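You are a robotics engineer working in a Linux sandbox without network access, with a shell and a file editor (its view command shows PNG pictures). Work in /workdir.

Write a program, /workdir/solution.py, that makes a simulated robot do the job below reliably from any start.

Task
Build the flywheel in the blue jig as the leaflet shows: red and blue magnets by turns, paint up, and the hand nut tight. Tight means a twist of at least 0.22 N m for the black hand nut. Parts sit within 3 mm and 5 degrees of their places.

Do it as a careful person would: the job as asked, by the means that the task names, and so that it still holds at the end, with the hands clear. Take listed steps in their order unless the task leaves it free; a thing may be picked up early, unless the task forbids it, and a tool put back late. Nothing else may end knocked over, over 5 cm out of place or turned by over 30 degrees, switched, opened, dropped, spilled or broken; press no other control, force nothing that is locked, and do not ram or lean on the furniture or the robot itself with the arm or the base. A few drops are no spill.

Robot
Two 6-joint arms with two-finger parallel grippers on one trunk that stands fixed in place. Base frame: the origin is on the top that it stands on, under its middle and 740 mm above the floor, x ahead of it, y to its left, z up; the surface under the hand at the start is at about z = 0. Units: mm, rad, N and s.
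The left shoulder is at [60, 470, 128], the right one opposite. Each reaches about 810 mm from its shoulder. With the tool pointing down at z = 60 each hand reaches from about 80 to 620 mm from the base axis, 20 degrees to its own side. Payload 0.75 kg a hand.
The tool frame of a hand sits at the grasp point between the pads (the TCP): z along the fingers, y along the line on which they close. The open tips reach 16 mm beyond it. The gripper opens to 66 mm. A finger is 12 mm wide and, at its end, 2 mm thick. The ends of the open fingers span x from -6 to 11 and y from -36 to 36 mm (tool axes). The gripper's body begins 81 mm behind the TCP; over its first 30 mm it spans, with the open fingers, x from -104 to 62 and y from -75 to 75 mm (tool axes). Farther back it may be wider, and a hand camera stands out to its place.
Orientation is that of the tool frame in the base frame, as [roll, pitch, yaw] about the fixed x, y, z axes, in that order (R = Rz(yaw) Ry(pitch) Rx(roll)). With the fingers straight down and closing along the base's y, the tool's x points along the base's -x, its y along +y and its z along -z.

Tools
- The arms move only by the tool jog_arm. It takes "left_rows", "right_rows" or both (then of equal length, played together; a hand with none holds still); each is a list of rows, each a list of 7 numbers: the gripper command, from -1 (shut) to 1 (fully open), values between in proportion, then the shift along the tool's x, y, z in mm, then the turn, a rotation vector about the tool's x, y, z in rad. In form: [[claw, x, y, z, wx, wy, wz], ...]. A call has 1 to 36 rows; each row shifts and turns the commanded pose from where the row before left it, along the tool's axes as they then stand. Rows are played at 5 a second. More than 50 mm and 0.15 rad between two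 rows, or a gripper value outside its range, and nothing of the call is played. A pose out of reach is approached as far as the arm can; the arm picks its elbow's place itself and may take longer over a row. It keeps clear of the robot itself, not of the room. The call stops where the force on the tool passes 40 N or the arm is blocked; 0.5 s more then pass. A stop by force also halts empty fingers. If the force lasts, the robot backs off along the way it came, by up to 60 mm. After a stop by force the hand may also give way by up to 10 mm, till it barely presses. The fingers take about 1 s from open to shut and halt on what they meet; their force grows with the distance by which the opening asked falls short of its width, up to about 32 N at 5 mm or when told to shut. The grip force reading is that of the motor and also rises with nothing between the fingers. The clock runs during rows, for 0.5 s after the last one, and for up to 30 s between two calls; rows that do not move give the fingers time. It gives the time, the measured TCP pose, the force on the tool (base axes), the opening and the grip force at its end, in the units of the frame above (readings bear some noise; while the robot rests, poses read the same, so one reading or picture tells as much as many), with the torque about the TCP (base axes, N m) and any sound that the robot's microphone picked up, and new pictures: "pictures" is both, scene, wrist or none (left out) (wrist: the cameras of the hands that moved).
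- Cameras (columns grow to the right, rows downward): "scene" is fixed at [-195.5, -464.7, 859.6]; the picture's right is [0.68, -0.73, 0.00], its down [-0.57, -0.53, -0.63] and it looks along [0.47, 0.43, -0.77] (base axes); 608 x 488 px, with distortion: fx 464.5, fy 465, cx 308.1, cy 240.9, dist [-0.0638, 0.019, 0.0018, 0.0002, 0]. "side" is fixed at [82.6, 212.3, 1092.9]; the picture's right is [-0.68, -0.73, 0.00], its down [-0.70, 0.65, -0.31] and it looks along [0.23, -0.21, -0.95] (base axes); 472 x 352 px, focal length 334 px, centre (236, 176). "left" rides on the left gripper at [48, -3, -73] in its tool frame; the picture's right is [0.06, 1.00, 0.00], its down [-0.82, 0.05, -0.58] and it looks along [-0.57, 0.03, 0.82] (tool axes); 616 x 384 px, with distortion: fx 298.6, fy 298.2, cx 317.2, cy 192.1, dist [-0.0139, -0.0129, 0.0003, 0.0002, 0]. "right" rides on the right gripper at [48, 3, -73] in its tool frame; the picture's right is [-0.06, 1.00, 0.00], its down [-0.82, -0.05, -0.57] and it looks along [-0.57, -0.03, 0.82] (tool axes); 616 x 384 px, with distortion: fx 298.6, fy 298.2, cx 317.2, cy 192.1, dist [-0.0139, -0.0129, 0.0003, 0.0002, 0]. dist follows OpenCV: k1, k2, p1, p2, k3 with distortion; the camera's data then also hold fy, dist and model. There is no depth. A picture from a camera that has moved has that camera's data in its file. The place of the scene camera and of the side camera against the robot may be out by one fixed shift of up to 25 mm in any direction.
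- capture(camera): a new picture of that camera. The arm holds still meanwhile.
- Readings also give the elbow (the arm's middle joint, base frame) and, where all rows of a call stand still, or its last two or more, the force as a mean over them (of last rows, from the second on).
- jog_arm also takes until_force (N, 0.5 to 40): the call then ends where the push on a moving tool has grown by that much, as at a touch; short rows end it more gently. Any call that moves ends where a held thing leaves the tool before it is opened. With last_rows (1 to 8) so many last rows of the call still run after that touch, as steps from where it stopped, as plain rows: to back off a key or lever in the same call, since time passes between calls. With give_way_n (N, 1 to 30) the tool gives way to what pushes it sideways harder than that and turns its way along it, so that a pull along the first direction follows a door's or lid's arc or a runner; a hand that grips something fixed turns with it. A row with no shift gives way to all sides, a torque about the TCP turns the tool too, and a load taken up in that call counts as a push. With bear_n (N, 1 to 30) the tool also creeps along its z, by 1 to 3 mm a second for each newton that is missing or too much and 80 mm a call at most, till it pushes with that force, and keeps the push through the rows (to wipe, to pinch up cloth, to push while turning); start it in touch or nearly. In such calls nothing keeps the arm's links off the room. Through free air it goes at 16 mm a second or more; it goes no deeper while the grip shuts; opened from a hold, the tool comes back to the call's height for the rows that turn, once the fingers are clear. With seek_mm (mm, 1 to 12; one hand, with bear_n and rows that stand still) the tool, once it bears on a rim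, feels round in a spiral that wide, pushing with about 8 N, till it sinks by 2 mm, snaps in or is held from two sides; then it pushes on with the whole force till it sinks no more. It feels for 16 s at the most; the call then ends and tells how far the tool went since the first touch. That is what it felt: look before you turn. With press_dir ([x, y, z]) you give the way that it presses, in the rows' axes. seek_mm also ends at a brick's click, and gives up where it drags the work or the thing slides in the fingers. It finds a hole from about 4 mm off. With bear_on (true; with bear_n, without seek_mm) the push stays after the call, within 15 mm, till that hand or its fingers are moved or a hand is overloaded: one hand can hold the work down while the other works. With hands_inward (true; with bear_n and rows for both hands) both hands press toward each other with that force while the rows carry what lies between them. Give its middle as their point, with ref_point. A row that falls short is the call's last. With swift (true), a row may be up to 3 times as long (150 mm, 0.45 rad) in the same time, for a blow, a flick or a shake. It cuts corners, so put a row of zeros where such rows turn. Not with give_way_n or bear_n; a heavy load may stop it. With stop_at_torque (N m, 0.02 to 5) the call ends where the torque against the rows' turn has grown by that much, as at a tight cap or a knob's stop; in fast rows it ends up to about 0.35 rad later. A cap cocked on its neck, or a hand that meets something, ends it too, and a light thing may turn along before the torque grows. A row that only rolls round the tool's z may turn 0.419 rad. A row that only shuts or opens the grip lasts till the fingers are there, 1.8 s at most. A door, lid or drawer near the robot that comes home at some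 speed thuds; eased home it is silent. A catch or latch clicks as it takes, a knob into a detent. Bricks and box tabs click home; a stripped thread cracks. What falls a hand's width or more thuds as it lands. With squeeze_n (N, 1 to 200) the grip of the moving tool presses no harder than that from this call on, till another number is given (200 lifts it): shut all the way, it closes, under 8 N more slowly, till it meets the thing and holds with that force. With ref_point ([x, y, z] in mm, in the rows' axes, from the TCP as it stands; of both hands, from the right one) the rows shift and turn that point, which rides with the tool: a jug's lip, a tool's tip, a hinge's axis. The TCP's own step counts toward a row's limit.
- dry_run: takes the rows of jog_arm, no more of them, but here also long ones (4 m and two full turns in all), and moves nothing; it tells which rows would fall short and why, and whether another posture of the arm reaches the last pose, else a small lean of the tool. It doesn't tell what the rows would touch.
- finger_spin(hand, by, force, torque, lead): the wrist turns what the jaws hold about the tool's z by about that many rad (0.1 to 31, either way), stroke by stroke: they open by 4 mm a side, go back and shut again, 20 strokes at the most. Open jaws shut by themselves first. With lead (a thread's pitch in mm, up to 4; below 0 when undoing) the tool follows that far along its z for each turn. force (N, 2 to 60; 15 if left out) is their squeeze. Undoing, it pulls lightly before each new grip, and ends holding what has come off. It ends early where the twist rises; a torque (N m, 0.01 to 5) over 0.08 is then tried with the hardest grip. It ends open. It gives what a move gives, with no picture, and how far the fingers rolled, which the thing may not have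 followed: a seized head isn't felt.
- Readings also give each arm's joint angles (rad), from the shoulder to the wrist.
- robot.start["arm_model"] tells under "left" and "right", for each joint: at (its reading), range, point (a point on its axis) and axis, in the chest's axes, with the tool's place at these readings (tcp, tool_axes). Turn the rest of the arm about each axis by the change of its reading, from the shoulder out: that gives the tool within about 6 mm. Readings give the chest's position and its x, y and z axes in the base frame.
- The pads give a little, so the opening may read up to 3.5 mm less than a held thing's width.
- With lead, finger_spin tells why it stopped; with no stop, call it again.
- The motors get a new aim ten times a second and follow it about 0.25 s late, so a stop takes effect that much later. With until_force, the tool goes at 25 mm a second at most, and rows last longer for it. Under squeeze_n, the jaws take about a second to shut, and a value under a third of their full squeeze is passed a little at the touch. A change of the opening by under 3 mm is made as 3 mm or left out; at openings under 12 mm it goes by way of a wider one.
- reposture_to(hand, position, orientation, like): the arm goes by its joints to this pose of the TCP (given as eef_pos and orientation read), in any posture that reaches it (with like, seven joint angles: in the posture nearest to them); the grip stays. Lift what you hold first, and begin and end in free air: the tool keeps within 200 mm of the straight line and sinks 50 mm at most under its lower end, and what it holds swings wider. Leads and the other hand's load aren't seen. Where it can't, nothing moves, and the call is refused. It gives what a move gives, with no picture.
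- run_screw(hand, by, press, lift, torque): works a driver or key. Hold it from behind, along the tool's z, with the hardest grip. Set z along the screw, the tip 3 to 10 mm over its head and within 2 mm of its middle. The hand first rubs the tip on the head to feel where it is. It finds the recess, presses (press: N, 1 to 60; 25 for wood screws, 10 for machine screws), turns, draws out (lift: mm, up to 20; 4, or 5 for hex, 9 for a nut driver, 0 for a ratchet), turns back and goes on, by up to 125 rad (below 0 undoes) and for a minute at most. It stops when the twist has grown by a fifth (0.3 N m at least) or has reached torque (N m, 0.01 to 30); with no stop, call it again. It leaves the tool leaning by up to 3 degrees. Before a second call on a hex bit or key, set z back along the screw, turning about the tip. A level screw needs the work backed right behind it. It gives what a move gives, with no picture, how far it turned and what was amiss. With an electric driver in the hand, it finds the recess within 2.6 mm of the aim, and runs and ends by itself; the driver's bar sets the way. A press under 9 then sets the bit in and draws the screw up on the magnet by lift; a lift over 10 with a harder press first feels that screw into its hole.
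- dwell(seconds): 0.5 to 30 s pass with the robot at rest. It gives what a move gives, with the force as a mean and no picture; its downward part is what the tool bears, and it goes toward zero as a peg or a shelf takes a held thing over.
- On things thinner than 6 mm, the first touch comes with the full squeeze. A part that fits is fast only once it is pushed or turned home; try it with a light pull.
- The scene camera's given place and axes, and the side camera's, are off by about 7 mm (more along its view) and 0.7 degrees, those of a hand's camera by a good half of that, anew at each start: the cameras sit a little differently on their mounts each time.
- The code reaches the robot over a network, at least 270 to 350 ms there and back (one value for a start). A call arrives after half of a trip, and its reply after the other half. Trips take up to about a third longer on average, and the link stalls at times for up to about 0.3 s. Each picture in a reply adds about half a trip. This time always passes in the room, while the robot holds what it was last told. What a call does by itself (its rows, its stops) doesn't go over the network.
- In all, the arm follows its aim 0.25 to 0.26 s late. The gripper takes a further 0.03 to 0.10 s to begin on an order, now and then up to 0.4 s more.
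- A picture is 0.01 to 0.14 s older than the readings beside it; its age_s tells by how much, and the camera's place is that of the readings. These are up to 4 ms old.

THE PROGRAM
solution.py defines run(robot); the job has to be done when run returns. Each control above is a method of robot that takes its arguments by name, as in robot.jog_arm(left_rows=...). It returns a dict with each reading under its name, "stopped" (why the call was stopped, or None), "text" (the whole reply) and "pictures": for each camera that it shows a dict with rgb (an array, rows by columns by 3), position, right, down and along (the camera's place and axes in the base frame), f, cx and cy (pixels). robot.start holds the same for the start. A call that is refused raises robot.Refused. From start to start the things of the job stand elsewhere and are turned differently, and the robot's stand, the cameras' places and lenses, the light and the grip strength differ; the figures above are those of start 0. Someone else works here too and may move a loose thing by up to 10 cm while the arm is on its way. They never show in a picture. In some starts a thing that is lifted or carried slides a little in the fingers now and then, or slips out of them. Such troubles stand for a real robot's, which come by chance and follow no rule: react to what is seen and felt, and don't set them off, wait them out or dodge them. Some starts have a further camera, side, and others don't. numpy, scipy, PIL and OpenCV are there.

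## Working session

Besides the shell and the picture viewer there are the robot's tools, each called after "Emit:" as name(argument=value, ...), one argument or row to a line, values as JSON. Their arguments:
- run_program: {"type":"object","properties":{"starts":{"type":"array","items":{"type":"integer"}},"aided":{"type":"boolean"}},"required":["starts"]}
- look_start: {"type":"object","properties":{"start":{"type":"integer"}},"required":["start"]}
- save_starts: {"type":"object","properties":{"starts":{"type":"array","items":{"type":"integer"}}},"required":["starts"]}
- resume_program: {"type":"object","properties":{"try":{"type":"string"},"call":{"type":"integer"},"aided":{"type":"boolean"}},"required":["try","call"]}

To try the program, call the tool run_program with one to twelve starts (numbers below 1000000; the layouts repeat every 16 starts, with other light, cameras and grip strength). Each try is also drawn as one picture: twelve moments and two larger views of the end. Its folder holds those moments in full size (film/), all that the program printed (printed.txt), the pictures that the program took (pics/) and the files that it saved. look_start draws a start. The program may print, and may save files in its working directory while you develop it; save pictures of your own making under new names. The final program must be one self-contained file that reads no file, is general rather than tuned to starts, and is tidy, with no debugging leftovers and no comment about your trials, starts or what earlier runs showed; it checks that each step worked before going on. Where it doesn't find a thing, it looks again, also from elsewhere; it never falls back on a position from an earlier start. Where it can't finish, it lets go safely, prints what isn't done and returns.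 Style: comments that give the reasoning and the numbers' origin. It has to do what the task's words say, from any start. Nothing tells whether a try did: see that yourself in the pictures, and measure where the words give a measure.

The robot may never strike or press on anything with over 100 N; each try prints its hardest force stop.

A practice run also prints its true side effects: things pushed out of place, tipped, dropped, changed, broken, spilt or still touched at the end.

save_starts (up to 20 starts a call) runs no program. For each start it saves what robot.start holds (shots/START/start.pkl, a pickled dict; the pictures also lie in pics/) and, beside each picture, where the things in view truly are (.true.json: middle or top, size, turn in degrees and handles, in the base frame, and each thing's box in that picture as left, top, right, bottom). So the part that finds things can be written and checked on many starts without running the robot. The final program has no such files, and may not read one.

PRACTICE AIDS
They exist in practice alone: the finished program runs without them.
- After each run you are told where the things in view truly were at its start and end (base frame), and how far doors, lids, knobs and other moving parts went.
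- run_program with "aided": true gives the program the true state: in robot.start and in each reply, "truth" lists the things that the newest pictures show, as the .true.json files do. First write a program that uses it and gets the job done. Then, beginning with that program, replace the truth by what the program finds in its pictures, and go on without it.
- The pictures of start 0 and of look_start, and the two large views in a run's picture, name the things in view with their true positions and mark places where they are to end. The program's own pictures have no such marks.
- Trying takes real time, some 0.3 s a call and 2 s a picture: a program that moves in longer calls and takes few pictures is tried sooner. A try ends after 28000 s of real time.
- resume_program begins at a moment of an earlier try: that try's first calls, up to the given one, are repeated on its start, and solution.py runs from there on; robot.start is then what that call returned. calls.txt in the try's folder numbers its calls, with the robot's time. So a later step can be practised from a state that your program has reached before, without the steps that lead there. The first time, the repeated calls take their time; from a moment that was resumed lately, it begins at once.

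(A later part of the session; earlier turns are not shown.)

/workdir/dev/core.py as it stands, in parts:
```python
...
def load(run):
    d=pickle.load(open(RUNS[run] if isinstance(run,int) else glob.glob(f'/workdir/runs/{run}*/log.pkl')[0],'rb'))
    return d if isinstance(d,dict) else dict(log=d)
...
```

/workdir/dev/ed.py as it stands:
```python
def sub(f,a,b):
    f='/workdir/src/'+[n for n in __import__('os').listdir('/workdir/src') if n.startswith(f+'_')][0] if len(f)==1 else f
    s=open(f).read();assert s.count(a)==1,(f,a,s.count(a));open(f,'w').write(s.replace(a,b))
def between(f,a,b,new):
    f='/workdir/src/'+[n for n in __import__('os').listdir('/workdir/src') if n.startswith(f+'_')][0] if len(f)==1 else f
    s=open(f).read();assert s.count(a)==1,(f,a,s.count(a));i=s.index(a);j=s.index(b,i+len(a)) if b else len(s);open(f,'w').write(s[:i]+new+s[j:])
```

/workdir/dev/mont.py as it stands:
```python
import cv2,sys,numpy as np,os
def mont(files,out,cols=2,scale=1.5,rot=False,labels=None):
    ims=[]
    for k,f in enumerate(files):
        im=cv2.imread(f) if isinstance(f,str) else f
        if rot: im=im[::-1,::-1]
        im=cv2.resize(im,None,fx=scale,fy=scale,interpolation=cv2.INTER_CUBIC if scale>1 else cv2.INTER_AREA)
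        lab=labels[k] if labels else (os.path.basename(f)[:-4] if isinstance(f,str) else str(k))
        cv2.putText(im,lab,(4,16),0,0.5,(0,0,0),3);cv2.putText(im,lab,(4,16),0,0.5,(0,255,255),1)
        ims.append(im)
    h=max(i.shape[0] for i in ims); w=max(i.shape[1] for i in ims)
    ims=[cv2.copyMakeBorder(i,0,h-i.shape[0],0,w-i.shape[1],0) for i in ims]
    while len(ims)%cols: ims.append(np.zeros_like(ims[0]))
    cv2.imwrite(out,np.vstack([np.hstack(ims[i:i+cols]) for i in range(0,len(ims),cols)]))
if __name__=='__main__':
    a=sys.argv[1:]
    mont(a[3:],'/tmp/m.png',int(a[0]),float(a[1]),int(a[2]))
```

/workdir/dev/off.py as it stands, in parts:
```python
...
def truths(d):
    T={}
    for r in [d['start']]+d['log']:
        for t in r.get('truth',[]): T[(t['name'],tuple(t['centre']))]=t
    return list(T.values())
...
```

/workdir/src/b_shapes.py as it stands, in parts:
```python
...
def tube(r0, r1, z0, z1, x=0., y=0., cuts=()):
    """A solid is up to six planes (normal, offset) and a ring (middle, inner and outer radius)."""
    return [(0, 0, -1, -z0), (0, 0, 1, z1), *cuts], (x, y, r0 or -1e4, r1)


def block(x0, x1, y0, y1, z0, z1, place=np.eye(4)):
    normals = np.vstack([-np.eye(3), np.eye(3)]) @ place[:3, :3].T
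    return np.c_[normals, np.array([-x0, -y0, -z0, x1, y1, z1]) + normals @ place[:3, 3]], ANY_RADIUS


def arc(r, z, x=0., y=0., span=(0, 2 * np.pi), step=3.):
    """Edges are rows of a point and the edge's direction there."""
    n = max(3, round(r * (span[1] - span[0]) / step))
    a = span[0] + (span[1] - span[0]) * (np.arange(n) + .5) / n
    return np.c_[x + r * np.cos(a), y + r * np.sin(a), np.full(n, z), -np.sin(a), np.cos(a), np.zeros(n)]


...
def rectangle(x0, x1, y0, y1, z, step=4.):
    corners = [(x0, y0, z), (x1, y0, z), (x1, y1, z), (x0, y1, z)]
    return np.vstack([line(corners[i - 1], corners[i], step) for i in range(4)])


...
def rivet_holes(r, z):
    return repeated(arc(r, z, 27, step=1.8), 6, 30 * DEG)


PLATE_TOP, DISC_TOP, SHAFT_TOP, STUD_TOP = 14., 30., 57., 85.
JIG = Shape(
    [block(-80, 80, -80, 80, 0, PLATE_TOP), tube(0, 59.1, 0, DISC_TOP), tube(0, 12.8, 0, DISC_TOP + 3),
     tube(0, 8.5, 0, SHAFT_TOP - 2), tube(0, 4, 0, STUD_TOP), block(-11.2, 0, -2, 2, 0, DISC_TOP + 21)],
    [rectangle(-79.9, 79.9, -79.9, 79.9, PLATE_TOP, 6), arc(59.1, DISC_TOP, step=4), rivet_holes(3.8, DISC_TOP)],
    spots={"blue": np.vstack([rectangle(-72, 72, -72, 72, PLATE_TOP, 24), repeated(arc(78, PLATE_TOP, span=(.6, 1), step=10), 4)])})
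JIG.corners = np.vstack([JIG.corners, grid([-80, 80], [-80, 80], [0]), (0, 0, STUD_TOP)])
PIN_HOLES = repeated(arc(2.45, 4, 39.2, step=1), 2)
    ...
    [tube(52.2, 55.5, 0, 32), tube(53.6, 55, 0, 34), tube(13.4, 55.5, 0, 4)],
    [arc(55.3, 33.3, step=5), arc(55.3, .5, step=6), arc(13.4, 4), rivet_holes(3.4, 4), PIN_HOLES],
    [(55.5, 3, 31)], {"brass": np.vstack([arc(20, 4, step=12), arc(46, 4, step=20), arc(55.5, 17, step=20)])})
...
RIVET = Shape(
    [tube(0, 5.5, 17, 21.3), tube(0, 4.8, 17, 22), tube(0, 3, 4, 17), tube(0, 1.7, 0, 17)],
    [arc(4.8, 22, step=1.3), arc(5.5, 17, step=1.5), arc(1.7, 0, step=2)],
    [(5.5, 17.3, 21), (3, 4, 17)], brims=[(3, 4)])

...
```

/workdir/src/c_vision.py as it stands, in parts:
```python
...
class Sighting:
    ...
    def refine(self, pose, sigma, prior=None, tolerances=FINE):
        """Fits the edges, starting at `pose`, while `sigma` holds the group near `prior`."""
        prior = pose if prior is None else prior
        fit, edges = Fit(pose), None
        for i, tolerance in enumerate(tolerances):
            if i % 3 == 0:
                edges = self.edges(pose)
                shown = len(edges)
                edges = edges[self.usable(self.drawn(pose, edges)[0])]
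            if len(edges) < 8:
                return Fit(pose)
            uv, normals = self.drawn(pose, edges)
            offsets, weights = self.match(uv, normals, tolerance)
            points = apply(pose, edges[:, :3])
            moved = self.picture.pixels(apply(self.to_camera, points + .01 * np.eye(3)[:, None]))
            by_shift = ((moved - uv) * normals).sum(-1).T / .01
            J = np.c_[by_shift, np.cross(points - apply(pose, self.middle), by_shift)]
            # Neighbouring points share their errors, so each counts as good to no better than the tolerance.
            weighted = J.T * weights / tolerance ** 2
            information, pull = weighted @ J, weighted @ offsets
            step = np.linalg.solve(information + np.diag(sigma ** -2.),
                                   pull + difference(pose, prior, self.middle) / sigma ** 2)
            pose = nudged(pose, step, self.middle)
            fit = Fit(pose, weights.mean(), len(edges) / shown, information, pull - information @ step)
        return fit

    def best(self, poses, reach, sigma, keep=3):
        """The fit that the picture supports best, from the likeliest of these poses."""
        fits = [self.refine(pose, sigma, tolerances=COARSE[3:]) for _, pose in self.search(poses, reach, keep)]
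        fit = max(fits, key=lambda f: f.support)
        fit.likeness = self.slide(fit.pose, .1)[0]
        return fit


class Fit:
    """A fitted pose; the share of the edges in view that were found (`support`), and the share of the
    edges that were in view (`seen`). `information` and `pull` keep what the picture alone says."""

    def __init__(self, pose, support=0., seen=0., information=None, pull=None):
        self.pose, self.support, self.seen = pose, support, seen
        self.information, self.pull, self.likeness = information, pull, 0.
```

```bash
cd /workdir; grep -v " ~ " runs/016_start0/out.txt | tail -60 | cut -c1-170; cat dev/ed.py dev/core.py dev/sn.py
```

```text
27 127    jig 0.92 0.41 [-0.6 0.2 -0.6|0.0 -0.1 -0.0]
27 127    over [-1.3 -0.1 38.6|0.2 0.4 -0.1]
28 129    feel 0.94 0.73 [0.0 0.0 -0.0|-0.1 0.0 0.0] 
28 129    jig 0.90 0.41 [-0.3 0.0 -0.6|0.1 -0.1 0.0]
28 129    over [-0.8 0.5 33.9|0.0 0.0 0.1]
29 131    feel 0.95 0.73 [0.0 -0.0 0.0|-0.0 -0.0 -0.0] 
29 131    entered [0.8 0.1 23.5|-0.0 -0.0 0.2] of 23
30 133    down [0.0 0.4 1.5|0.3 -0.1 0.1] of 0.0
33 139    check jig 0.97 [0.2 -0.2 -0.4|-0.0 -0.0 -0.0] part 0.89 0.94 1.00 [0.2 1.1 0.3|0.4 0.1 0.2]
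33 139 PART nut (486.0 -329.1 -0.0 t0.0 h15.0) ('right', 0.1)
34 144    fit nut 0.67 0.86 1.00 (485.6 -330.1 -2.2 t0.1 h16.7) [-0.3 -1.0 -2.2|0.0 0.1 1.7]
34 144    plan cost 0.1 lean 0 opening 44.5 goal 1
35 147    fit nut 0.69 0.87 1.00 (485.4 -330.1 -2.9 t0.1 h16.6) [-0.2 -0.0 -0.7|0.1 -0.0 -0.1]
37 150    grip 31.0 of 34.5 off [0.0 -0.7 -0.8|0.2 0.1 -0.1] moved [0.2 -0.4 0.5|-0.1 0.1 0.2]
38 152    feel 0.84 1.00 [0.1 -0.0 0.3|0.3 0.0 0.1] *
38 152    deliver ('cost 0.0', '(0.0 0.0 69.0 t0.0 h60.0)')
40 162    feel 0.88 1.00 [0.0 -0.0 -0.1|-0.0 0.0 0.0] 
40 162    jig 0.86 0.57 [-0.3 0.1 -0.1|0.3 0.1 -0.1]
40 162    over [-0.7 0.4 31.1|-0.1 -0.4 0.3]
41 164    feel 0.88 1.00 [0.0 0.0 -0.0|0.0 0.0 -0.0] 
41 164    jig 0.84 0.55 [-0.4 0.0 -0.3|0.3 0.2 -0.0]
41 164    over [0.2 0.5 23.7|0.3 0.3 -0.1]
42 166    feel 0.88 1.00 [0.0 -0.0 -0.0|0.0 0.0 0.0] 
42 166    jig 0.84 0.55 [-0.3 -0.4 -0.2|0.3 0.2 -0.1]
42 166    over [-0.1 -0.4 20.2|0.1 0.2 -0.1]
43 168    feel 0.86 1.00 [0.1 0.0 0.0|-0.3 -0.4 0.1] 
43 168    jig 0.80 0.53 [-0.4 -0.0 -0.3|0.4 0.2 -0.1]
43 168    over [0.6 0.3 11.3|-0.2 0.2 -0.0]
43 168 variant 0 q6 -2.12 in hand (-0.1 -0.0 24.1 t179.6 h6.5)
44 172   at [0.1 0.9 10.6 q6 2.738 w 31.0 F [6.8, 10.7, 9.4] [-0.46, 0.28, 0.13]  
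45 177   at [-0.9 0.1 8.2 q6 -2.486 w 31.0 F [-2.2, -3.5, 1.2] [0.03, -0.12, -0.02]  
46 181   at [-0.4 -0.4 7.1 q6 2.742 w 31.0 F [0.3, -2.4, 2.7] [0.03, 0.29, 0.08]  
47 186   at [-0.8 0.3 5.0 q6 -2.486 w 31.0 F [8.0, 12.3, 9.2] [-0.47, 0.23, 0.03]  
48 190   at [-0.5 -0.3 3.9 q6 2.737 w 31.0 F [-3.7, -5.9, 0.0] [0.19, -0.01, 0.05]  
49 195   at [-0.2 0.3 1.5 q6 -2.488 w 31.0 F [-8.2, -13.6, -0.2] [0.31, -0.27, -0.08]  
50 199   at [-0.6 -0.2 0.6 q6 2.741 w 31.0 F [7.4, 12.4, 7.6] [-0.22, 0.48, 0.1]  
51 204   at [-0.9 0.0 0.4 q6 -2.489 w 31.0 F [6.5, 12.2, 6.8] [-0.34, 0.11, 0.06]  
52 208   at [-0.3 -0.6 -0.7 q6 2.733 w 31.0 F [7.2, 11.7, 6.7] [-0.34, 0.19, 0.14]  
53 214   at [-1.0 0.0 -2.2 q6 -2.489 w 31.0 F [1.6, 3.8, -0.4] [-0.09, 0.06, -0.04]  
54 218   at [-0.4 -0.7 -3.0 q6 2.734 w 31.0 F [7.5, 11.0, 4.0] [-0.19, 0.4, 0.08]  
55 223   at [-1.4 -0.1 -2.6 q6 -2.493 w 31.0 F [6.0, 8.5, 2.6] [-0.49, 0.23, 0.04]  
56 228   at [-0.7 -1.0 -3.5 q6 2.736 w 31.0 F [3.1, 4.1, 4.0] [0.03, 0.33, 0.11]  
57 233   at [-1.5 -0.2 -3.9 q6 -2.490 w 31.0 F [-2.3, -3.8, -0.1] [0.14, -0.07, -0.01]  
58 235   at [-1.1 2.0 -4.3 q6 -1.167 w 31.0 F [-2.1, -0.5, 0.3] [0.27, -0.28, -0.34] stopped in row 5 (right hand): the torque grew by the amount asked; th 
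59 236   at [-1.1 2.0 -4.3 q6 -1.169 w 30.7 F [4.8, 10.1, 2.6] [-0.34, 0.13, -0.14]  
60 238   at [-1.1 2.0 -4.3 q6 -1.169 w 30.7 F [7.2, 12.5, 5.7] [-0.36, 0.16, -0.05]  
61 239   at [-1.1 2.0 -4.3 q6 -1.167 w 30.7 F [-3.7, -8.3, -0.3] [0.22, -0.19, 0.17]  
62 240   at [-1.1 2.0 -4.3 q6 -1.163 w 30.7 F [0.3, -0.4, -1.1] [-0.03, -0.02, 0.36]  
63 241   at [-1.1 2.0 -4.3 q6 -1.140 w 30.7 F [1.5, 1.6, -0.3] [-0.11, 0.12, 0.36]  
64 243   at [-1.0 2.0 -4.3 q6 -1.127 w 30.7 F [2.0, 3.0, 0.1] [-0.16, 0.05, 0.39]  
65 244   at [-1.0 2.1 -4.3 q6 -1.105 w 30.7 F [1.1, -0.2, 0.7] [-0.09, 0.12, 0.37]  
66 245   at [-1.0 2.1 -4.3 q6 -1.082 w 30.7 F [3.3, 5.0, 0.9] [-0.32, 0.15, 0.35]  
67 246   at [-1.0 2.1 -4.3 q6 -1.070 w 30.7 F [2.7, 2.3, 0.2] [-0.15, 0.09, 0.37]  
68 247   at [-0.9 2.1 -4.3 q6 -1.061 w 30.7 F [3.5, 4.7, 1.7] [-0.25, 0.17, 0.52]  
69 249   at [-1.0 2.2 -4.3 q6 -1.053 w 31.0 F [3.6, 3.7, 0.4] [-0.26, 0.14, 0.64]  
70 250   at [-0.8 2.2 -4.3 q6 -1.037 w 31.0 F [2.5, 2.3, 0.3] [-0.08, 0.28, 0.74]  
71 251   at [-0.8 2.2 -4.3 q6 -1.030 w 31.0 F [2.8, 2.5, -0.2] [-0.23, 0.06, 0.85]  
72 252   at [-0.8 2.4 -4.3 q6 -1.021 w 31.0 F [1.6, 2.9, 0.0] [-0.1, -0.04, 0.92]  
75 257    check jig 0.89 [-0.1 -0.1 -0.6|0.2 -0.0 -0.0] part 0.38 0.76 1.00 [0.5 -0.5 4.5|-0.1 -0.3 119.7]
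76 263 END cpu 27
def sub(f,a,b):
    f='/workdir/src/'+[n for n in __import__('os').listdir('/workdir/src') if n.startswith(f+'_')][0] if len(f)==1 else f
    s=open(f).read();assert s.count(a)==1,(f,a,s.count(a));open(f,'w').write(s.replace(a,b))
def between(f,a,b,new):
    f='/workdir/src/'+[n for n in __import__('os').listdir('/workdir/src') if n.startswith(f+'_')][0] if len(f)==1 else f
    s=open(f).read();assert s.count(a)==1,(f,a,s.count(a));i=s.index(a);j=s.index(b,i+len(a)) if b else len(s);open(f,'w').write(s[:i]+new+s[j:])
import glob,sys,pickle,time
sys.path.insert(0,'/workdir/dev')
DEV_LIMITS={}
def log(*a,**k): pass
def snap(*a,**k): pass
for _f in sorted(glob.glob('/workdir/src/[a-z]_*.py')): exec(compile(''.join('\n' if l.rstrip().endswith('#FINAL') else l for l in open(_f)),_f,'exec'))
from mont import mont
np.set_printoptions(precision=2,suppress=True,linewidth=190)
RUNS={s:glob.glob(f'/workdir/runs/00[67]_start{s}/log.pkl')[0] for s in range(16)}
def load(run):
    d=pickle.load(open(RUNS[run] if isinstance(run,int) else glob.glob(f'/workdir/runs/{run}*/log.pkl')[0],'rb'))
    return d if isinstance(d,dict) else dict(log=d)
def overlay(items,scale=3,crop=True,pad=10,gamma=1):
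    """items: (sighting, pose[, colour])"""
    pic=items[0][0].picture;im=cv2.resize((255*(pic.rgb[...,::-1]/255.)**gamma).astype(np.uint8),None,fx=scale,fy=scale,interpolation=cv2.INTER_CUBIC);U=[]
    for it in items:
        s,pose=it[:2];uv=s.drawn(pose,s.edges(pose))[0];U.append((uv+.5)*scale-.5)
        for u,ok in zip(U[-1],s.usable(uv)):
            if abs(u).max()<1e4 and ok: cv2.circle(im,(int(round(u[0])),int(round(u[1]))),1,it[2] if len(it)>2 else (0,0,255),-1)
    if crop and sum(map(len,U)):
        U=np.vstack(U);x0,y0=np.maximum(U.min(0)-pad*scale,0).astype(int);x1,y1=np.maximum(U.max(0)+pad*scale,0).astype(int)
        if im[y0:y1,x0:x1].size: im=im[y0:y1,x0:x1]
    return np.ascontiguousarray(im[::-1,::-1])
def tiles(ims,out='/tmp/m.png',cols=6,size=300,labels=None):
    mont([cv2.resize(i,None,fx=size/max(i.shape[:2]),fy=size/max(i.shape[:2]),interpolation=cv2.INTER_AREA) for i in ims],out,cols,1,labels=labels)
def reading(r,hand):
    M=np.eye(4);M[:3,:3]=Rotation.from_euler('xyz',r[hand+'_orientation']).as_matrix();M[:3,3]=r[hand+'_eef_pos'];return M
def prepared(s):
    d=pickle.load(open(f'/tmp/prep{s}.pkl','rb'))
    for v in d['views']: v['p']=p=Picture(v['data']);p.pose=v['cam'];p.free=v['free']
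    return d
"""sn.py RUN pattern [cols] [size]: montage of snaps"""
import sys,glob,cv2,os,re
from mont import mont
fs=[f for r in sorted(glob.glob(f'/workdir/runs/{sys.argv[1]}')) for f in sorted(glob.glob(r+'/snaps/*.jpg')) if re.search(sys.argv[2],os.path.basename(f))]
cols=int(sys.argv[3]) if len(sys.argv)>3 else 4;size=int(sys.argv[4]) if len(sys.argv)>4 else 400
ims=[cv2.imread(f) for f in fs][:36]
mont([cv2.resize(i,None,fx=size/max(i.shape[:2]),fy=size/max(i.shape[:2]),interpolation=cv2.INTER_AREA) for i in ims],'/tmp/m.png',cols,1,labels=[f.split('start')[-1].split('/')[0]+':'+os.path.basename(f)[:-4] for f in fs]);print(len(fs))
```

```bash
cd /workdir; awk '$1>=34 && $1<=39' runs/014_start8/out.txt | cut -c1-170; grep -h -B6 -A3 "deliver None" runs/014_start9/out.txt | cut -c1-170 | head -30; cd dev; export OMP_NUM_THREADS=1; python3 - <<'E'
from off import *
for s in range(16):
    d=load(s)
    for t in truths(d):
        if t.get('tilt',0)>3 or ('rivet' in t['name'] and t['centre'][2] not in (11,16)): print(s,t['name'],t['centre'],t.get('yaw'),t.get('tilt'),t.get('size'))
E
```

```text
34 173    grip 3.6 of 3.3 off [-1.2 -0.5 -0.7|-0.1 -0.0 0.1] moved [0.4 0.0 0.3|0.2 -0.1 0.7]
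35 175 ~     move 6 miss [-1.7 0.6 -0.8|-0.0 0.3 -0.2] dq [ 0.4 -1.1  4.6 -7.6 -0.1  8.9] way [ 0. -1. -1.  1.  1. -1.] w 4.4
35 175 ~     searched 0.60 vs 0.16
35 175    feel 0.60 0.83 [-4.7 -2.9 -0.5|-1.2 60.7 0.6] *
35 175    deliver None
36 180 ~     move 14 miss [0.1 -0.1 0.6|-0.2 0.0 0.2] dq [ 1.3 -2.1  0.3 -1.9 -0.7 -1. ] way [-1.  1.  1.  1. -1. -1.] w 4.4
36 180    feel 0.67 0.91 [-0.2 0.1 -0.1|-0.4 0.5 0.6] 
37 182 ~     move 5 miss [0.7 -0.0 0.6|-0.2 -0.0 -0.1] dq [ 2.5 -1.8 -0.  -1.  -0.9  5.1] way [ 1.  1.  1. -1. -1.  1.] w 4.4
37 182    put down [0.7 0.1 -1.5|-0.2 -0.0 -0.1]
39 186 ~     move 7 miss [-0.1 1.1 -2.1|0.4 0.3 -0.1] dq [ 2.3  4.5  2.6 -1.2  1.1  4.2] way [ 0. -1. -1.  1.  1. -1.] w 7.0
39 186 PART cup (135.7 196.9 53.2 t71.3 h105.6) None
44 211 ~     move 2 miss [-0.6 -2.1 -0.5|-0.5 0.2 0.1] dq [-0.4 -1.   2.4  0.5  7.4 -2. ] way [ 0. -1.  1. -1.  1.  1.] w 13.7
45 213    grip 3.5 of 3.3 off [2.4 -0.2 0.1|0.1 0.5 -0.1] moved [0.3 0.0 -0.2|0.1 0.1 0.4]
46 215 ~       truth flywheel cup [141.0, 5.0, 41.0] yaw 113.0 tilt 6
46 215 ~     move 6 miss [0.1 1.2 1.3|0.3 0.1 -0.4] dq [-0.3 -0.6 -3.1  3.  -0.5  5.2] way [ 0. -1. -1.  1.  1. -1.] w 4.3
46 215 ~     searched 0.56 vs 0.16
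46 215    feel 0.56 0.83 [-2.3 1.8 3.1|0.4 60.6 -0.2] *
46 215    deliver None
47 219 ~       truth flywheel cup [111.0, -135.0, 73.0] yaw 130.0 tilt 12
47 219 ~     move 15 miss [-0.0 0.5 1.8|0.2 0.4 0.0] dq [-3.4 -1.4 -4.4  7.3  6.  -6.2] way [-1.  1.  1.  1. -1. -1.] w 4.3
47 219    feel 0.53 0.83 [0.2 -0.0 0.1|0.1 0.2 -0.2] 
1 blue magnet [169.0, -359.0, 4.0] -39.0 90 [8.0, 33.0, 24.0]
2 steel rivet [233.0, -337.0, 7.0] -152.0 61 [11.0, 11.0, 22.0]
2 blue magnet [233.0, -378.0, 16.0] -88.0 18 [8.0, 33.0, 24.0]
3 blue magnet [123.0, -183.0, 4.0] 119.0 90 [8.0, 33.0, 24.0]
5 steel rivet [384.0, -163.0, 4.0] -83.0 80 [11.0, 11.0, 22.0]
6 red magnet [439.0, -383.0, 5.0] -153.0 90 [8.0, 33.0, 24.0]
7 blue magnet [206.0, -205.0, 4.0] -83.0 90 [8.0, 33.0, 24.0]
7 blue magnet [377.0, -158.0, 6.0] 8.0 90 [8.0, 33.0, 24.0]
13 blue magnet [220.0, -267.0, 5.0] -21.0 90 [8.0, 33.0, 24.0]
13 steel rivet [116.0, -253.0, 4.0] 165.0 80 [11.0, 11.0, 22.0]
14 steel rivet [387.0, -298.0, 4.0] -9.0 80 [11.0, 11.0, 22.0]
```

```bash
cd /workdir; for r in runs/01[34]_start*; do echo $r; grep -A14 -m2 "plan cost" $r/out.txt | grep -A5 "grip .* of 3.3" | grep -v "move .* miss.*w [0-9][0-9]\|--" | sed 's/dq.*w /w /' | cut -c1-130; grep -m1 "plan cost" $r/out.txt; done 2>&1 | head -90
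```

```text
runs/013_start0
41 165    grip 3.5 of 3.3 off [-0.1 0.1 -0.5|0.1 0.1 -0.1] moved [0.0 -0.2 0.1|0.1 -0.0 0.3]
42 167 ~     move 6 miss [-0.2 0.7 0.5|0.2 0.1 0.2] w 3.8
42 167 ~     searched 0.74 vs 0.73
42 167    feel 0.73 0.81 [-0.3 0.1 1.2|-0.8 -0.5 -0.2]
42 167    deliver cost 0.5 goal (0.0 0.0 30.0 t0.0 h180.0)
43 172 ~     move 16 miss [0.7 -0.0 -1.0|-0.3 -0.2 -0.4] w 3.8
31 144    plan cost 1.0 lean 10 opening 13.3 goal 1
runs/013_start10
36 164    grip 3.5 of 3.3 off [-0.1 0.2 -0.0|0.2 0.2 0.1] moved [-0.0 -0.1 0.1|-0.1 -0.1 0.3]
37 166 ~     move 6 miss [0.2 0.3 -0.2|0.1 0.1 -0.1] w 3.5
37 166 ~     searched 0.85 vs 0.85
37 166    feel 0.85 0.86 [-0.3 0.1 0.6|-0.7 -0.6 -0.9]
37 166    deliver cost 0.3 goal (0.0 0.0 30.0 t0.0 h180.0)
38 171 ~     move 20 miss [0.1 0.6 0.3|0.1 0.1 -0.4] w 3.8
33 157    plan cost 2.9 lean 10 opening 13.3 goal 1
runs/013_start12
36 152    grip 3.6 of 3.3 off [-0.5 -0.2 -0.6|0.0 -0.0 0.1] moved [0.3 -0.0 0.1|-0.0 0.1 0.2]
37 154 ~     move 6 miss [-0.3 0.2 -0.9|0.1 0.2 0.1] w 3.6
37 154 ~     searched 0.65 vs 0.65
37 154    feel 0.65 0.83 [-0.3 0.2 0.8|-0.3 -0.2 -0.4]
37 154    deliver cost 0.0 goal spot (241.2 109.1 0.0 t0.0 h40.0)
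38 156 ~     move 7 miss [-0.2 -0.9 0.6|-0.1 0.1 -0.0] w 3.6
45 172    grip 3.6 of 3.3 off [-0.3 0.6 -0.6|-0.3 0.1 -0.1] moved [0.4 -0.6 0.2|0.2 0.1 0.1]
46 174 ~       truth flywheel cup [240.0, 108.0, 43.0] yaw 129.0 tilt 2
46 174 ~     move 6 miss [-0.1 0.4 -0.3|0.3 0.0 -0.1] w 3.6
46 174 ~     searched 0.72 vs 0.69
46 174    feel 0.69 0.83 [-0.3 0.0 1.6|1.5 0.4 0.1]
46 174    deliver cost 0.0 goal spot (241.2 109.1 0.0 t0.0 h60.0)
32 144    plan cost 0.2 lean 0 opening 13.3 goal (241.2 109.1 0.0 t0.0 h40.0)
runs/013_start15
37 163    grip 3.5 of 3.3 off [0.3 -0.2 0.0|-0.1 0.0 -0.1] moved [0.0 -0.0 0.2|-0.1 0.0 -0.5]
38 165 ~     move 6 miss [-0.3 -0.0 -1.4|-0.0 -0.2 -0.5] w 3.8
38 165 ~     searched 0.75 vs 0.67
38 165    feel 0.75 0.89 [-0.3 0.1 1.0|2.5 0.9 0.6]
38 165    deliver cost 0.3 goal (0.0 0.0 30.0 t0.0 h180.0)
39 171 ~     move 24 miss [0.2 1.0 -0.9|-0.2 0.2 0.2] w 3.8
33 155    plan cost 0.6 lean 10 opening 13.3 goal 1
runs/013_start8
34 149    grip 3.6 of 3.3 off [-0.7 1.9 -0.2|-0.3 -0.1 -0.5] moved [0.2 -1.1 -0.0|-0.0 -0.1 0.5]
35 151 ~     move 7 miss [-1.2 0.1 -1.8|0.1 0.5 -0.1] w 4.4
35 151 ~     searched 0.79 vs 0.14
35 151    feel 0.79 0.70 [-0.6 0.1 4.3|-6.8 0.6 -0.5]
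35 151    deliver cost 0.4 goal (0.0 0.0 30.0 t0.0 h180.0)
36 156 ~     move 16 miss [-1.2 -1.1 1.4|-0.5 -0.2 -0.4] w 4.4
30 141    plan cost 0.9 lean 10 opening 13.3 goal 1
runs/014_start0
runs/014_start10
38 190    grip 3.5 of 3.3 off [0.4 -0.1 -0.7|0.3 0.3 0.0] moved [0.4 0.2 0.9|-0.2 0.1 0.1]
39 192 ~     move 6 miss [0.7 1.5 0.4|0.1 0.1 -0.1] w 3.8
39 192 ~     searched 0.85 vs 0.83
39 192    feel 0.83 0.86 [0.7 0.0 1.2|-2.0 0.4 0.6] *
39 192    deliver ('cost 0.3', '(0.0 0.0 30.0 t0.0 h180.0)')
40 199 ~     move 27 miss [0.1 0.8 -0.0|0.1 0.2 -0.1] w 3.8
35 184    plan cost 2.9 lean 10 opening 13.3 goal 1
runs/014_start11
37 189    grip 3.7 of 3.3 off [0.1 -1.5 0.9|0.4 -0.1 0.1] moved [0.7 -0.1 0.2|0.1 0.0 -0.5]
38 191 ~     move 6 miss [1.2 -0.1 -0.1|0.4 -0.3 -0.0] w 3.7
38 191 ~     searched 0.75 vs 0.21
38 191    feel 0.75 0.76 [1.0 -0.2 2.9|2.8 0.5 -0.4] *
38 191    deliver ('cost 0.3', '(0.0 0.0 30.0 t0.0 h180.0)')
39 198 ~     move 27 miss [0.3 1.0 0.1|-0.1 0.2 0.2] w 3.7
33 181    plan cost 2.3 lean 10 opening 13.3 goal 1
runs/014_start12
33 167    grip 3.6 of 3.3 off [-0.0 0.0 -0.9|-0.2 -0.1 -0.2] moved [0.2 -0.1 0.4|0.1 0.0 0.1]
34 169 ~     move 6 miss [-0.1 -0.2 -0.8|0.2 0.1 0.1] w 3.6
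34 169 ~     searched 0.59 vs 0.59
34 169    feel 0.59 0.82 [0.2 0.2 1.0|-0.8 -0.5 -0.4] *
34 169    deliver ('cost 1.6', 'spot (111.2 49.0 0.0 t0.0 h0.0)')
35 174 ~     move 18 miss [-1.7 -0.9 0.7|-0.3 0.0 0.1] w 3.6
44 198    grip 3.6 of 3.3 off [-0.2 0.2 -0.3|0.0 -0.1 0.0] moved [0.1 0.1 0.5|-0.1 0.0 -0.3]
45 200 ~     move 6 miss [-1.3 -0.2 -0.3|-0.2 0.3 0.4] w 3.6
45 200 ~     searched 0.78 vs 0.78
45 200    feel 0.78 0.87 [-0.1 -0.2 1.2|1.0 -0.4 0.3] *
45 200    deliver ('cost 0.2', '(0.0 0.0 30.0 t0.0 h0.0)')
46 205 ~       truth flywheel cup [320.0, -90.0, 113.0] yaw 90.0 tilt 1
30 159    plan cost 1.8 lean 0 opening 13.3 goal (111.2 49.0 0.0 t0.0 h0.0)
runs/014_start8
34 173    grip 3.6 of 3.3 off [-1.2 -0.5 -0.7|-0.1 -0.0 0.1] moved [0.4 0.0 0.3|0.2 -0.1 0.7]
35 175 ~     move 6 miss [-1.7 0.6 -0.8|-0.0 0.3 -0.2] w 4.4
35 175 ~     searched 0.60 vs 0.16
35 175    feel 0.60 0.83 [-4.7 -2.9 -0.5|-1.2 60.7 0.6] *
35 175    deliver None
36 180 ~     move 14 miss [0.1 -0.1 0.6|-0.2 0.0 0.2] w 4.4
44 197    grip 3.6 of 3.3 off [0.6 -0.1 0.1|0.0 0.0 0.2] moved [1.1 0.1 0.4|0.1 0.3 -0.3]
45 199 ~     move 6 miss [-0.1 -0.4 -0.5|0.3 0.2 0.2] w 4.7
45 199 ~     searched 0.80 vs 0.16
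45 199    feel 0.80 0.65 [1.7 -0.1 4.5|-6.7 0.8 1.6] *
45 199    deliver ('cost 0.4', '(0.0 0.0 30.0 t0.0 h180.0)')
46 205 ~       truth flywheel cup [321.0, 9.0, 115.0] yaw -90.0 tilt 1
```

```bash
cd /workdir/dev; python3 sn.py '014_start[89]' '00(31|35|36|41|45|46)_' 4 420; awk '$1>=34 && $1<=50' ../runs/014_start8/out.txt | grep "truth\|feel\|grip"
```

```text
12
34 173    grip 3.6 of 3.3 off [-1.2 -0.5 -0.7|-0.1 -0.0 0.1] moved [0.4 0.0 0.3|0.2 -0.1 0.7]
35 175    feel 0.60 0.83 [-4.7 -2.9 -0.5|-1.2 60.7 0.6] *
36 180    feel 0.67 0.91 [-0.2 0.1 -0.1|-0.4 0.5 0.6] 
44 197    grip 3.6 of 3.3 off [0.6 -0.1 0.1|0.0 0.0 0.2] moved [1.1 0.1 0.4|0.1 0.3 -0.3]
45 199    feel 0.80 0.65 [1.7 -0.1 4.5|-6.7 0.8 1.6] *
46 205 ~       truth flywheel cup [321.0, 9.0, 115.0] yaw -90.0 tilt 1
46 205    feel 0.61 0.64 [0.1 0.0 -0.1|-0.1 0.1 0.1] 
47 208 ~       truth flywheel cup [320.0, 9.0, 58.0] yaw -90.0 tilt 1
47 208    feel 0.82 0.64 [-0.1 -0.0 0.0|0.1 -0.0 -0.1] 
48 210 ~       truth flywheel cup [320.0, 12.0, 53.0] yaw -90.0 tilt 1
48 210    feel 0.82 0.64 [-0.0 -0.0 0.0|0.0 -0.0 -0.0] 
49 212 ~       truth flywheel cup [321.0, 10.0, 55.0] yaw -90.0 tilt 1
49 212    feel 0.81 0.64 [0.0 0.0 -0.1|0.0 0.0 0.0] 
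50 213 ~       truth flywheel cup [320.0, 11.0, 52.0] yaw -91.0 tilt 5
50 213    feel 0.79 0.62 [-0.0 -0.1 -3.1|3.8 0.5 -0.0] *
```

```bash
cd /workdir; git init -q 2>/dev/null; printf 'runs/\nshots/\nstart0/\n*.pkl\n*.png\n__pycache__/\n' > .gitignore; git add -A >/dev/null 2>&1; git -c user.name=x -c user.email=x@x commit -qm "before job rewrite" 2>&1 | tail -1; cp -r src src_016; cd dev; cat > /tmp/e1.py <<'E'
from ed import *
sub('b','PLATE_TOP, DISC_TOP, SHAFT_TOP, STUD_TOP = 14., 30., 57., 85.','PLATE_TOP, DISC_TOP, SHAFT_TOP, STUD_TOP = 14., 30., 57., 86.5')
sub('b','''tube(0, 8.5, 0, SHAFT_TOP - 2), tube(0, 4, 0, STUD_TOP), block(-11.2, 0, -2, 2, 0, DISC_TOP + 21)],
    [rectangle(-79.9, 79.9, -79.9, 79.9, PLATE_TOP, 6), arc(59.1, DISC_TOP, step=4), rivet_holes(3.8, DISC_TOP)],
    spots=''','''tube(0, 8.5, 0, SHAFT_TOP - 2), tube(0, 4, 0, STUD_TOP - 1), tube(0, 3, 0, STUD_TOP),
     block(-11.2, 0, -2, 2, 0, DISC_TOP + 21)],
    [rectangle(-79.9, 79.9, -79.9, 79.9, PLATE_TOP, 6), arc(59.1, DISC_TOP, step=4), rivet_holes(3.8, DISC_TOP),
     arc(3, STUD_TOP, step=1.5)],
    [(4, SHAFT_TOP + 3, STUD_TOP - 2)],
    spots=''')
sub('b','[arc(55.3, 33.3, step=5), arc(55.3, .5, step=6), arc(13.4, 4), rivet_holes(3.4, 4), PIN_HOLES]',
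 '[arc(55.3, 33.3, step=5), arc(53.4, 34, step=7), arc(55.3, .5, step=9), arc(13.4, 4), rivet_holes(3.4, 4), PIN_HOLES]')
sub('b','''[tube(0, 5.5, 17, 21.3), tube(0, 4.8, 17, 22), tube(0, 3, 4, 17), tube(0, 1.7, 0, 17)],
    [arc(4.8, 22, step=1.3), arc(5.5, 17, step=1.5), arc(1.7, 0, step=2)],
    [(5.5, 17.3, 21), (3, 4, 17)]''','''[tube(0, 5.5, 17.5, 21.3), tube(0, 4.9, 17.5, 22), tube(0, 3, 4, 18), tube(0, 1.7, 0, 18)],
    [arc(4.9, 22, step=1.1), arc(5.5, 17.5, step=1.5), arc(1.7, 0, step=2)],
    [(5.5, 17.7, 21), (3, 4, 17.5)]''')
sub('c','''            fit = Fit(pose, weights.mean(), len(edges) / shown, information, pull - information @ step)''',
'''            fit = Fit(pose, weights, len(edges) / shown, information, pull - information @ step)''')
sub('c','''        fit = max(fits, key=lambda f: f.support)
        fit.likeness''','''        fit = max(fits, key=lambda f: f.evidence)
        fit.likeness''')
between('c','class Fit:',None,'''class Fit:
    """A fitted pose; the share of the edges in view that were found (`support`), and the share of the
    edges that were in view (`seen`). `information` and `pull` keep what the picture alone says."""

    def __init__(self, pose, weights=np.zeros(1), seen=0., information=None, pull=None):
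        self.pose, self.support, self.seen = pose, weights.mean(), seen
        self.evidence = (weights - .3).sum()  # an edge at a wrong place finds a weight of about 0.3
        self.information, self.pull, self.likeness = information, pull, 0.

    @property
    def mark(self):
        return self.likeness * self.support
''')
E
python3 /tmp/e1.py; export OMP_NUM_THREADS=1; time python3 off.py 0 2 4 5 10 13 14 2>&1 | cut -c1-420
```

```text
bash: line 198: git: command not found
0 jig from scene 0.93 [329.72  -5.51] -0.5943473857397082
   18 fits [array([  10.2, -189.9]), array([  25.6, -334.7]), array([234.9,  -1.9])]
    cup 0.57 ;    cage 0.58 ;    bar 0.72? ;    red magnet 0.77 0.69 0.64 0.56 ;    blue magnet 0.73 0.72 0.70 0.55 ;    hub 0.70 0.28!(133,-500) 0.25!(384,-329) 0.25!(132,440) ;    nut 0.55? ;    liner 0.43!(572,55) 0.30!(303,-337) 0.25!(374,-350) 0.23!(542,169) MISSED [([542.0, 367.0, 8.0], 0)];    rivet 0.71 0.68 0.62 0.60 0.57 0.56 0.51!(407,-135) 0.42!(278,-363) 0.41!(546,214) ;
   time 3.4 22.3
2 jig from scene 0.84 [ 303.81 -184.34] -0.10922130876490808
   21 fits [array([   9.9, -189.1]), array([  25.1, -333.9]), array([222.7,  -1. ])]
    cup 0.49 ;    cage 0.51!(236,174) MISSED [([250.0, 187.0, 13.0], 0)];    bar 0.53? ;    red magnet 0.66 0.65 0.62 0.53 ;    blue magnet 0.69 0.69!(407,-461) 0.52 0.47 ;    hub 0.65 0.25!(421,-7) 0.25!(232,-367) 0.24!(454,-1) ;    nut 0.46? ;    liner 0.71? 0.39? 0.31? 0.30? ;    rivet 0.63 0.60 0.54 0.53 0.52 0.52!(290,135) 0.50 0.49!(233,-428) 0.47!(297,175) ;
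   time 2.8 23.1
4 jig from scene 0.88 [298.66  14.31] 0.41596144616531167
   20 fits [array([  10. , -189.9]), array([  25.3, -334.9]), array([214.7, -13.3])]
    cup 0.56 ;    cage 0.54 ;    bar 0.75 ;    red magnet 0.66 0.60 0.53 0.48 ;    blue magnet 0.69 0.68 0.65 0.62 ;    hub 0.68 0.27!(565,14) 0.22!(399,-151) ;    nut 0.48? ;    liner 0.51!(584,53) MISSED [([554.0, 323.0, 8.0], 0)];    rivet 0.65 0.55 0.51 0.50 0.44 0.39!(523,359) 0.35!(555,134) 0.34!(528,288) 0.34!(343,127) MISSED [([268.0, -144.0, 16.0], 0)];
   time 3.2 21.0
5 jig from scene 0.89 [276.61  22.23] -0.7486720040279736
   19 fits [array([   9.8, -190.3]), array([  25.2, -335.2]), array([211.5, -10.4])]
    cup 0.54 ;    cage 0.47 ;    bar 0.69? ;    red magnet 0.70 0.70 0.66 0.61 ;    blue magnet 0.73 0.71 0.59!(409,-222) 0.56 ;    hub 0.72 0.50!(21,3) 0.28!(516,46) 0.26!(337,-327) ;    nut 0.46? ;    liner 0.48? 0.32? 0.28? 0.26? ;    rivet 0.73 0.69 0.63 0.60 0.52 0.51!(364,-348) 0.50 0.49!(223,-209) 0.49!(233,-296) ;
   time 2.5 22.8
10 jig from scene 0.88 [300.28 -99.98] 0.6069685776037101
   19 fits [array([   9.7, -190. ]), array([  25. , -335.2]), array([227.7,  56.5])]
    cup 0.47 ;    cage 0.34!(249,341) 0.34!(196,376) MISSED [([213.0, 346.0, 13.0], 0)];    bar 0.62? ;    red magnet 0.70 0.68 0.64 0.55 0.49!(216,-134) ;    blue magnet 0.76!(396,-307) 0.73 0.70 0.62 0.26!(401,-14) 0.26!(301,0) 0.25!(325,9) ;    hub 0.72 0.44!(11,-15) 0.42!(578,-86) 0.33!(412,145) ;    nut 0.56? 0.23? ;    liner 0.64? 0.43? 0.25? 0.25? ;    rivet 0.73 0.69 0.65 0.59 0.56 0.53 0.48!(396,-12) 0.42!(5
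   time 2.7 21.7
13 jig from scene 0.77 [306.   -44.58] -0.8670666268993286
   20 fits [array([   9.7, -190. ]), array([  24.8, -335. ]), array([233.3,   5.4])]
    cup 0.67 ;    cage 0.61 ;    bar 0.73? ;    red magnet 0.72 0.69 0.68 0.64 ;    blue magnet 0.71 0.66 0.57!(507,-218) 0.30 0.28!(221,-283) ;    hub 0.60 0.29!(561,284) 0.23!(385,-376) ;    nut 0.56? ;    liner 0.76? 0.53? 0.26? 0.26? ;    rivet 0.75 0.71 0.61 0.60 0.59 0.57 0.45!(239,-279) 0.43!(275,-386) 0.41!(413,-188) MISSED [([116.0, -253.0, 4.0], 80)];
   time 3.1 16.7
14 jig from scene 0.96 [327.77 -55.19] 0.4389408187668522
   18 fits [array([  10. , -189.8]), array([  25.3, -334.3]), array([200.4, -27. ])]
    cup 0.54 ;    cage 0.57 ;    bar 0.59? ;    red magnet 0.70 0.67 0.64 0.59 ;    blue magnet 0.74!(459,-333) 0.66 0.64 0.60 ;    hub 0.71 0.35!(553,-51) 0.31!(8,-20) 0.31!(555,-11) ;    nut 0.49? ;    liner 0.70? 0.49? 0.28? 0.28? ;    rivet 0.67 0.67 0.63 0.63 0.57 0.46!(391,-313) 0.46 0.44 0.41 ;
   time 2.3 13.3Traceback (most recent call last):
  File "/tmp/e1.py", line 1, in <module>
    from ed import *
ModuleNotFoundError: No module named 'ed'

real	2m41.492s
user	2m41.904s
sys	0m0.674s
```

```bash
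cd /workdir/dev; export OMP_NUM_THREADS=1 PYTHONPATH=/workdir/dev; python3 /tmp/e1.py; (python3 off.py 0 2 4 > /tmp/o1.txt 2>&1 &  python3 off.py 5 10 14 > /tmp/o2.txt 2>&1; wait); cat /tmp/o1.txt /tmp/o2.txt | grep -v "fits\|time\|jig" | sed 's/.*liner/liner/' | cut -c1-320
```

```text
Traceback (most recent call last):
  File "/workdir/dev/off.py", line 1, in <module>
    from core import *
  File "/workdir/dev/core.py", line 6, in <module>
    for _f in sorted(glob.glob('/workdir/src/[a-z]_*.py')): exec(compile(''.join('\n' if l.rstrip().endswith('#FINAL') else l for l in open(_f)),_f,'exec'))
                                                            ~~~~^^^^^^^^^^^^^^^^^^^^^^^^^^^^^^^^^^^^^^^^^^^^^^^^^^^^^^^^^^^^^^^^^^^^^^^^^^^^^^^^^^^^^^^^^^^^
  File "/workdir/src/a_geometry.py", line 15, in <module>
    import cv2
ModuleNotFoundError: No module named 'cv2'
Traceback (most recent call last):
  File "/workdir/dev/off.py", line 1, in <module>
    from core import *
  File "/workdir/dev/core.py", line 6, in <module>
    for _f in sorted(glob.glob('/workdir/src/[a-z]_*.py')): exec(compile(''.join('\n' if l.rstrip().endswith('#FINAL') else l for l in open(_f)),_f,'exec'))
                                                            ~~~~^^^^^^^^^^^^^^^^^^^^^^^^^^^^^^^^^^^^^^^^^^^^^^^^^^^^^^^^^^^^^^^^^^^^^^^^^^^^^^^^^^^^^^^^^^^^
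  File "/workdir/src/a_geometry.py", line 15, in <module>
    import cv2
ModuleNotFoundError: No module named 'cv2'
```

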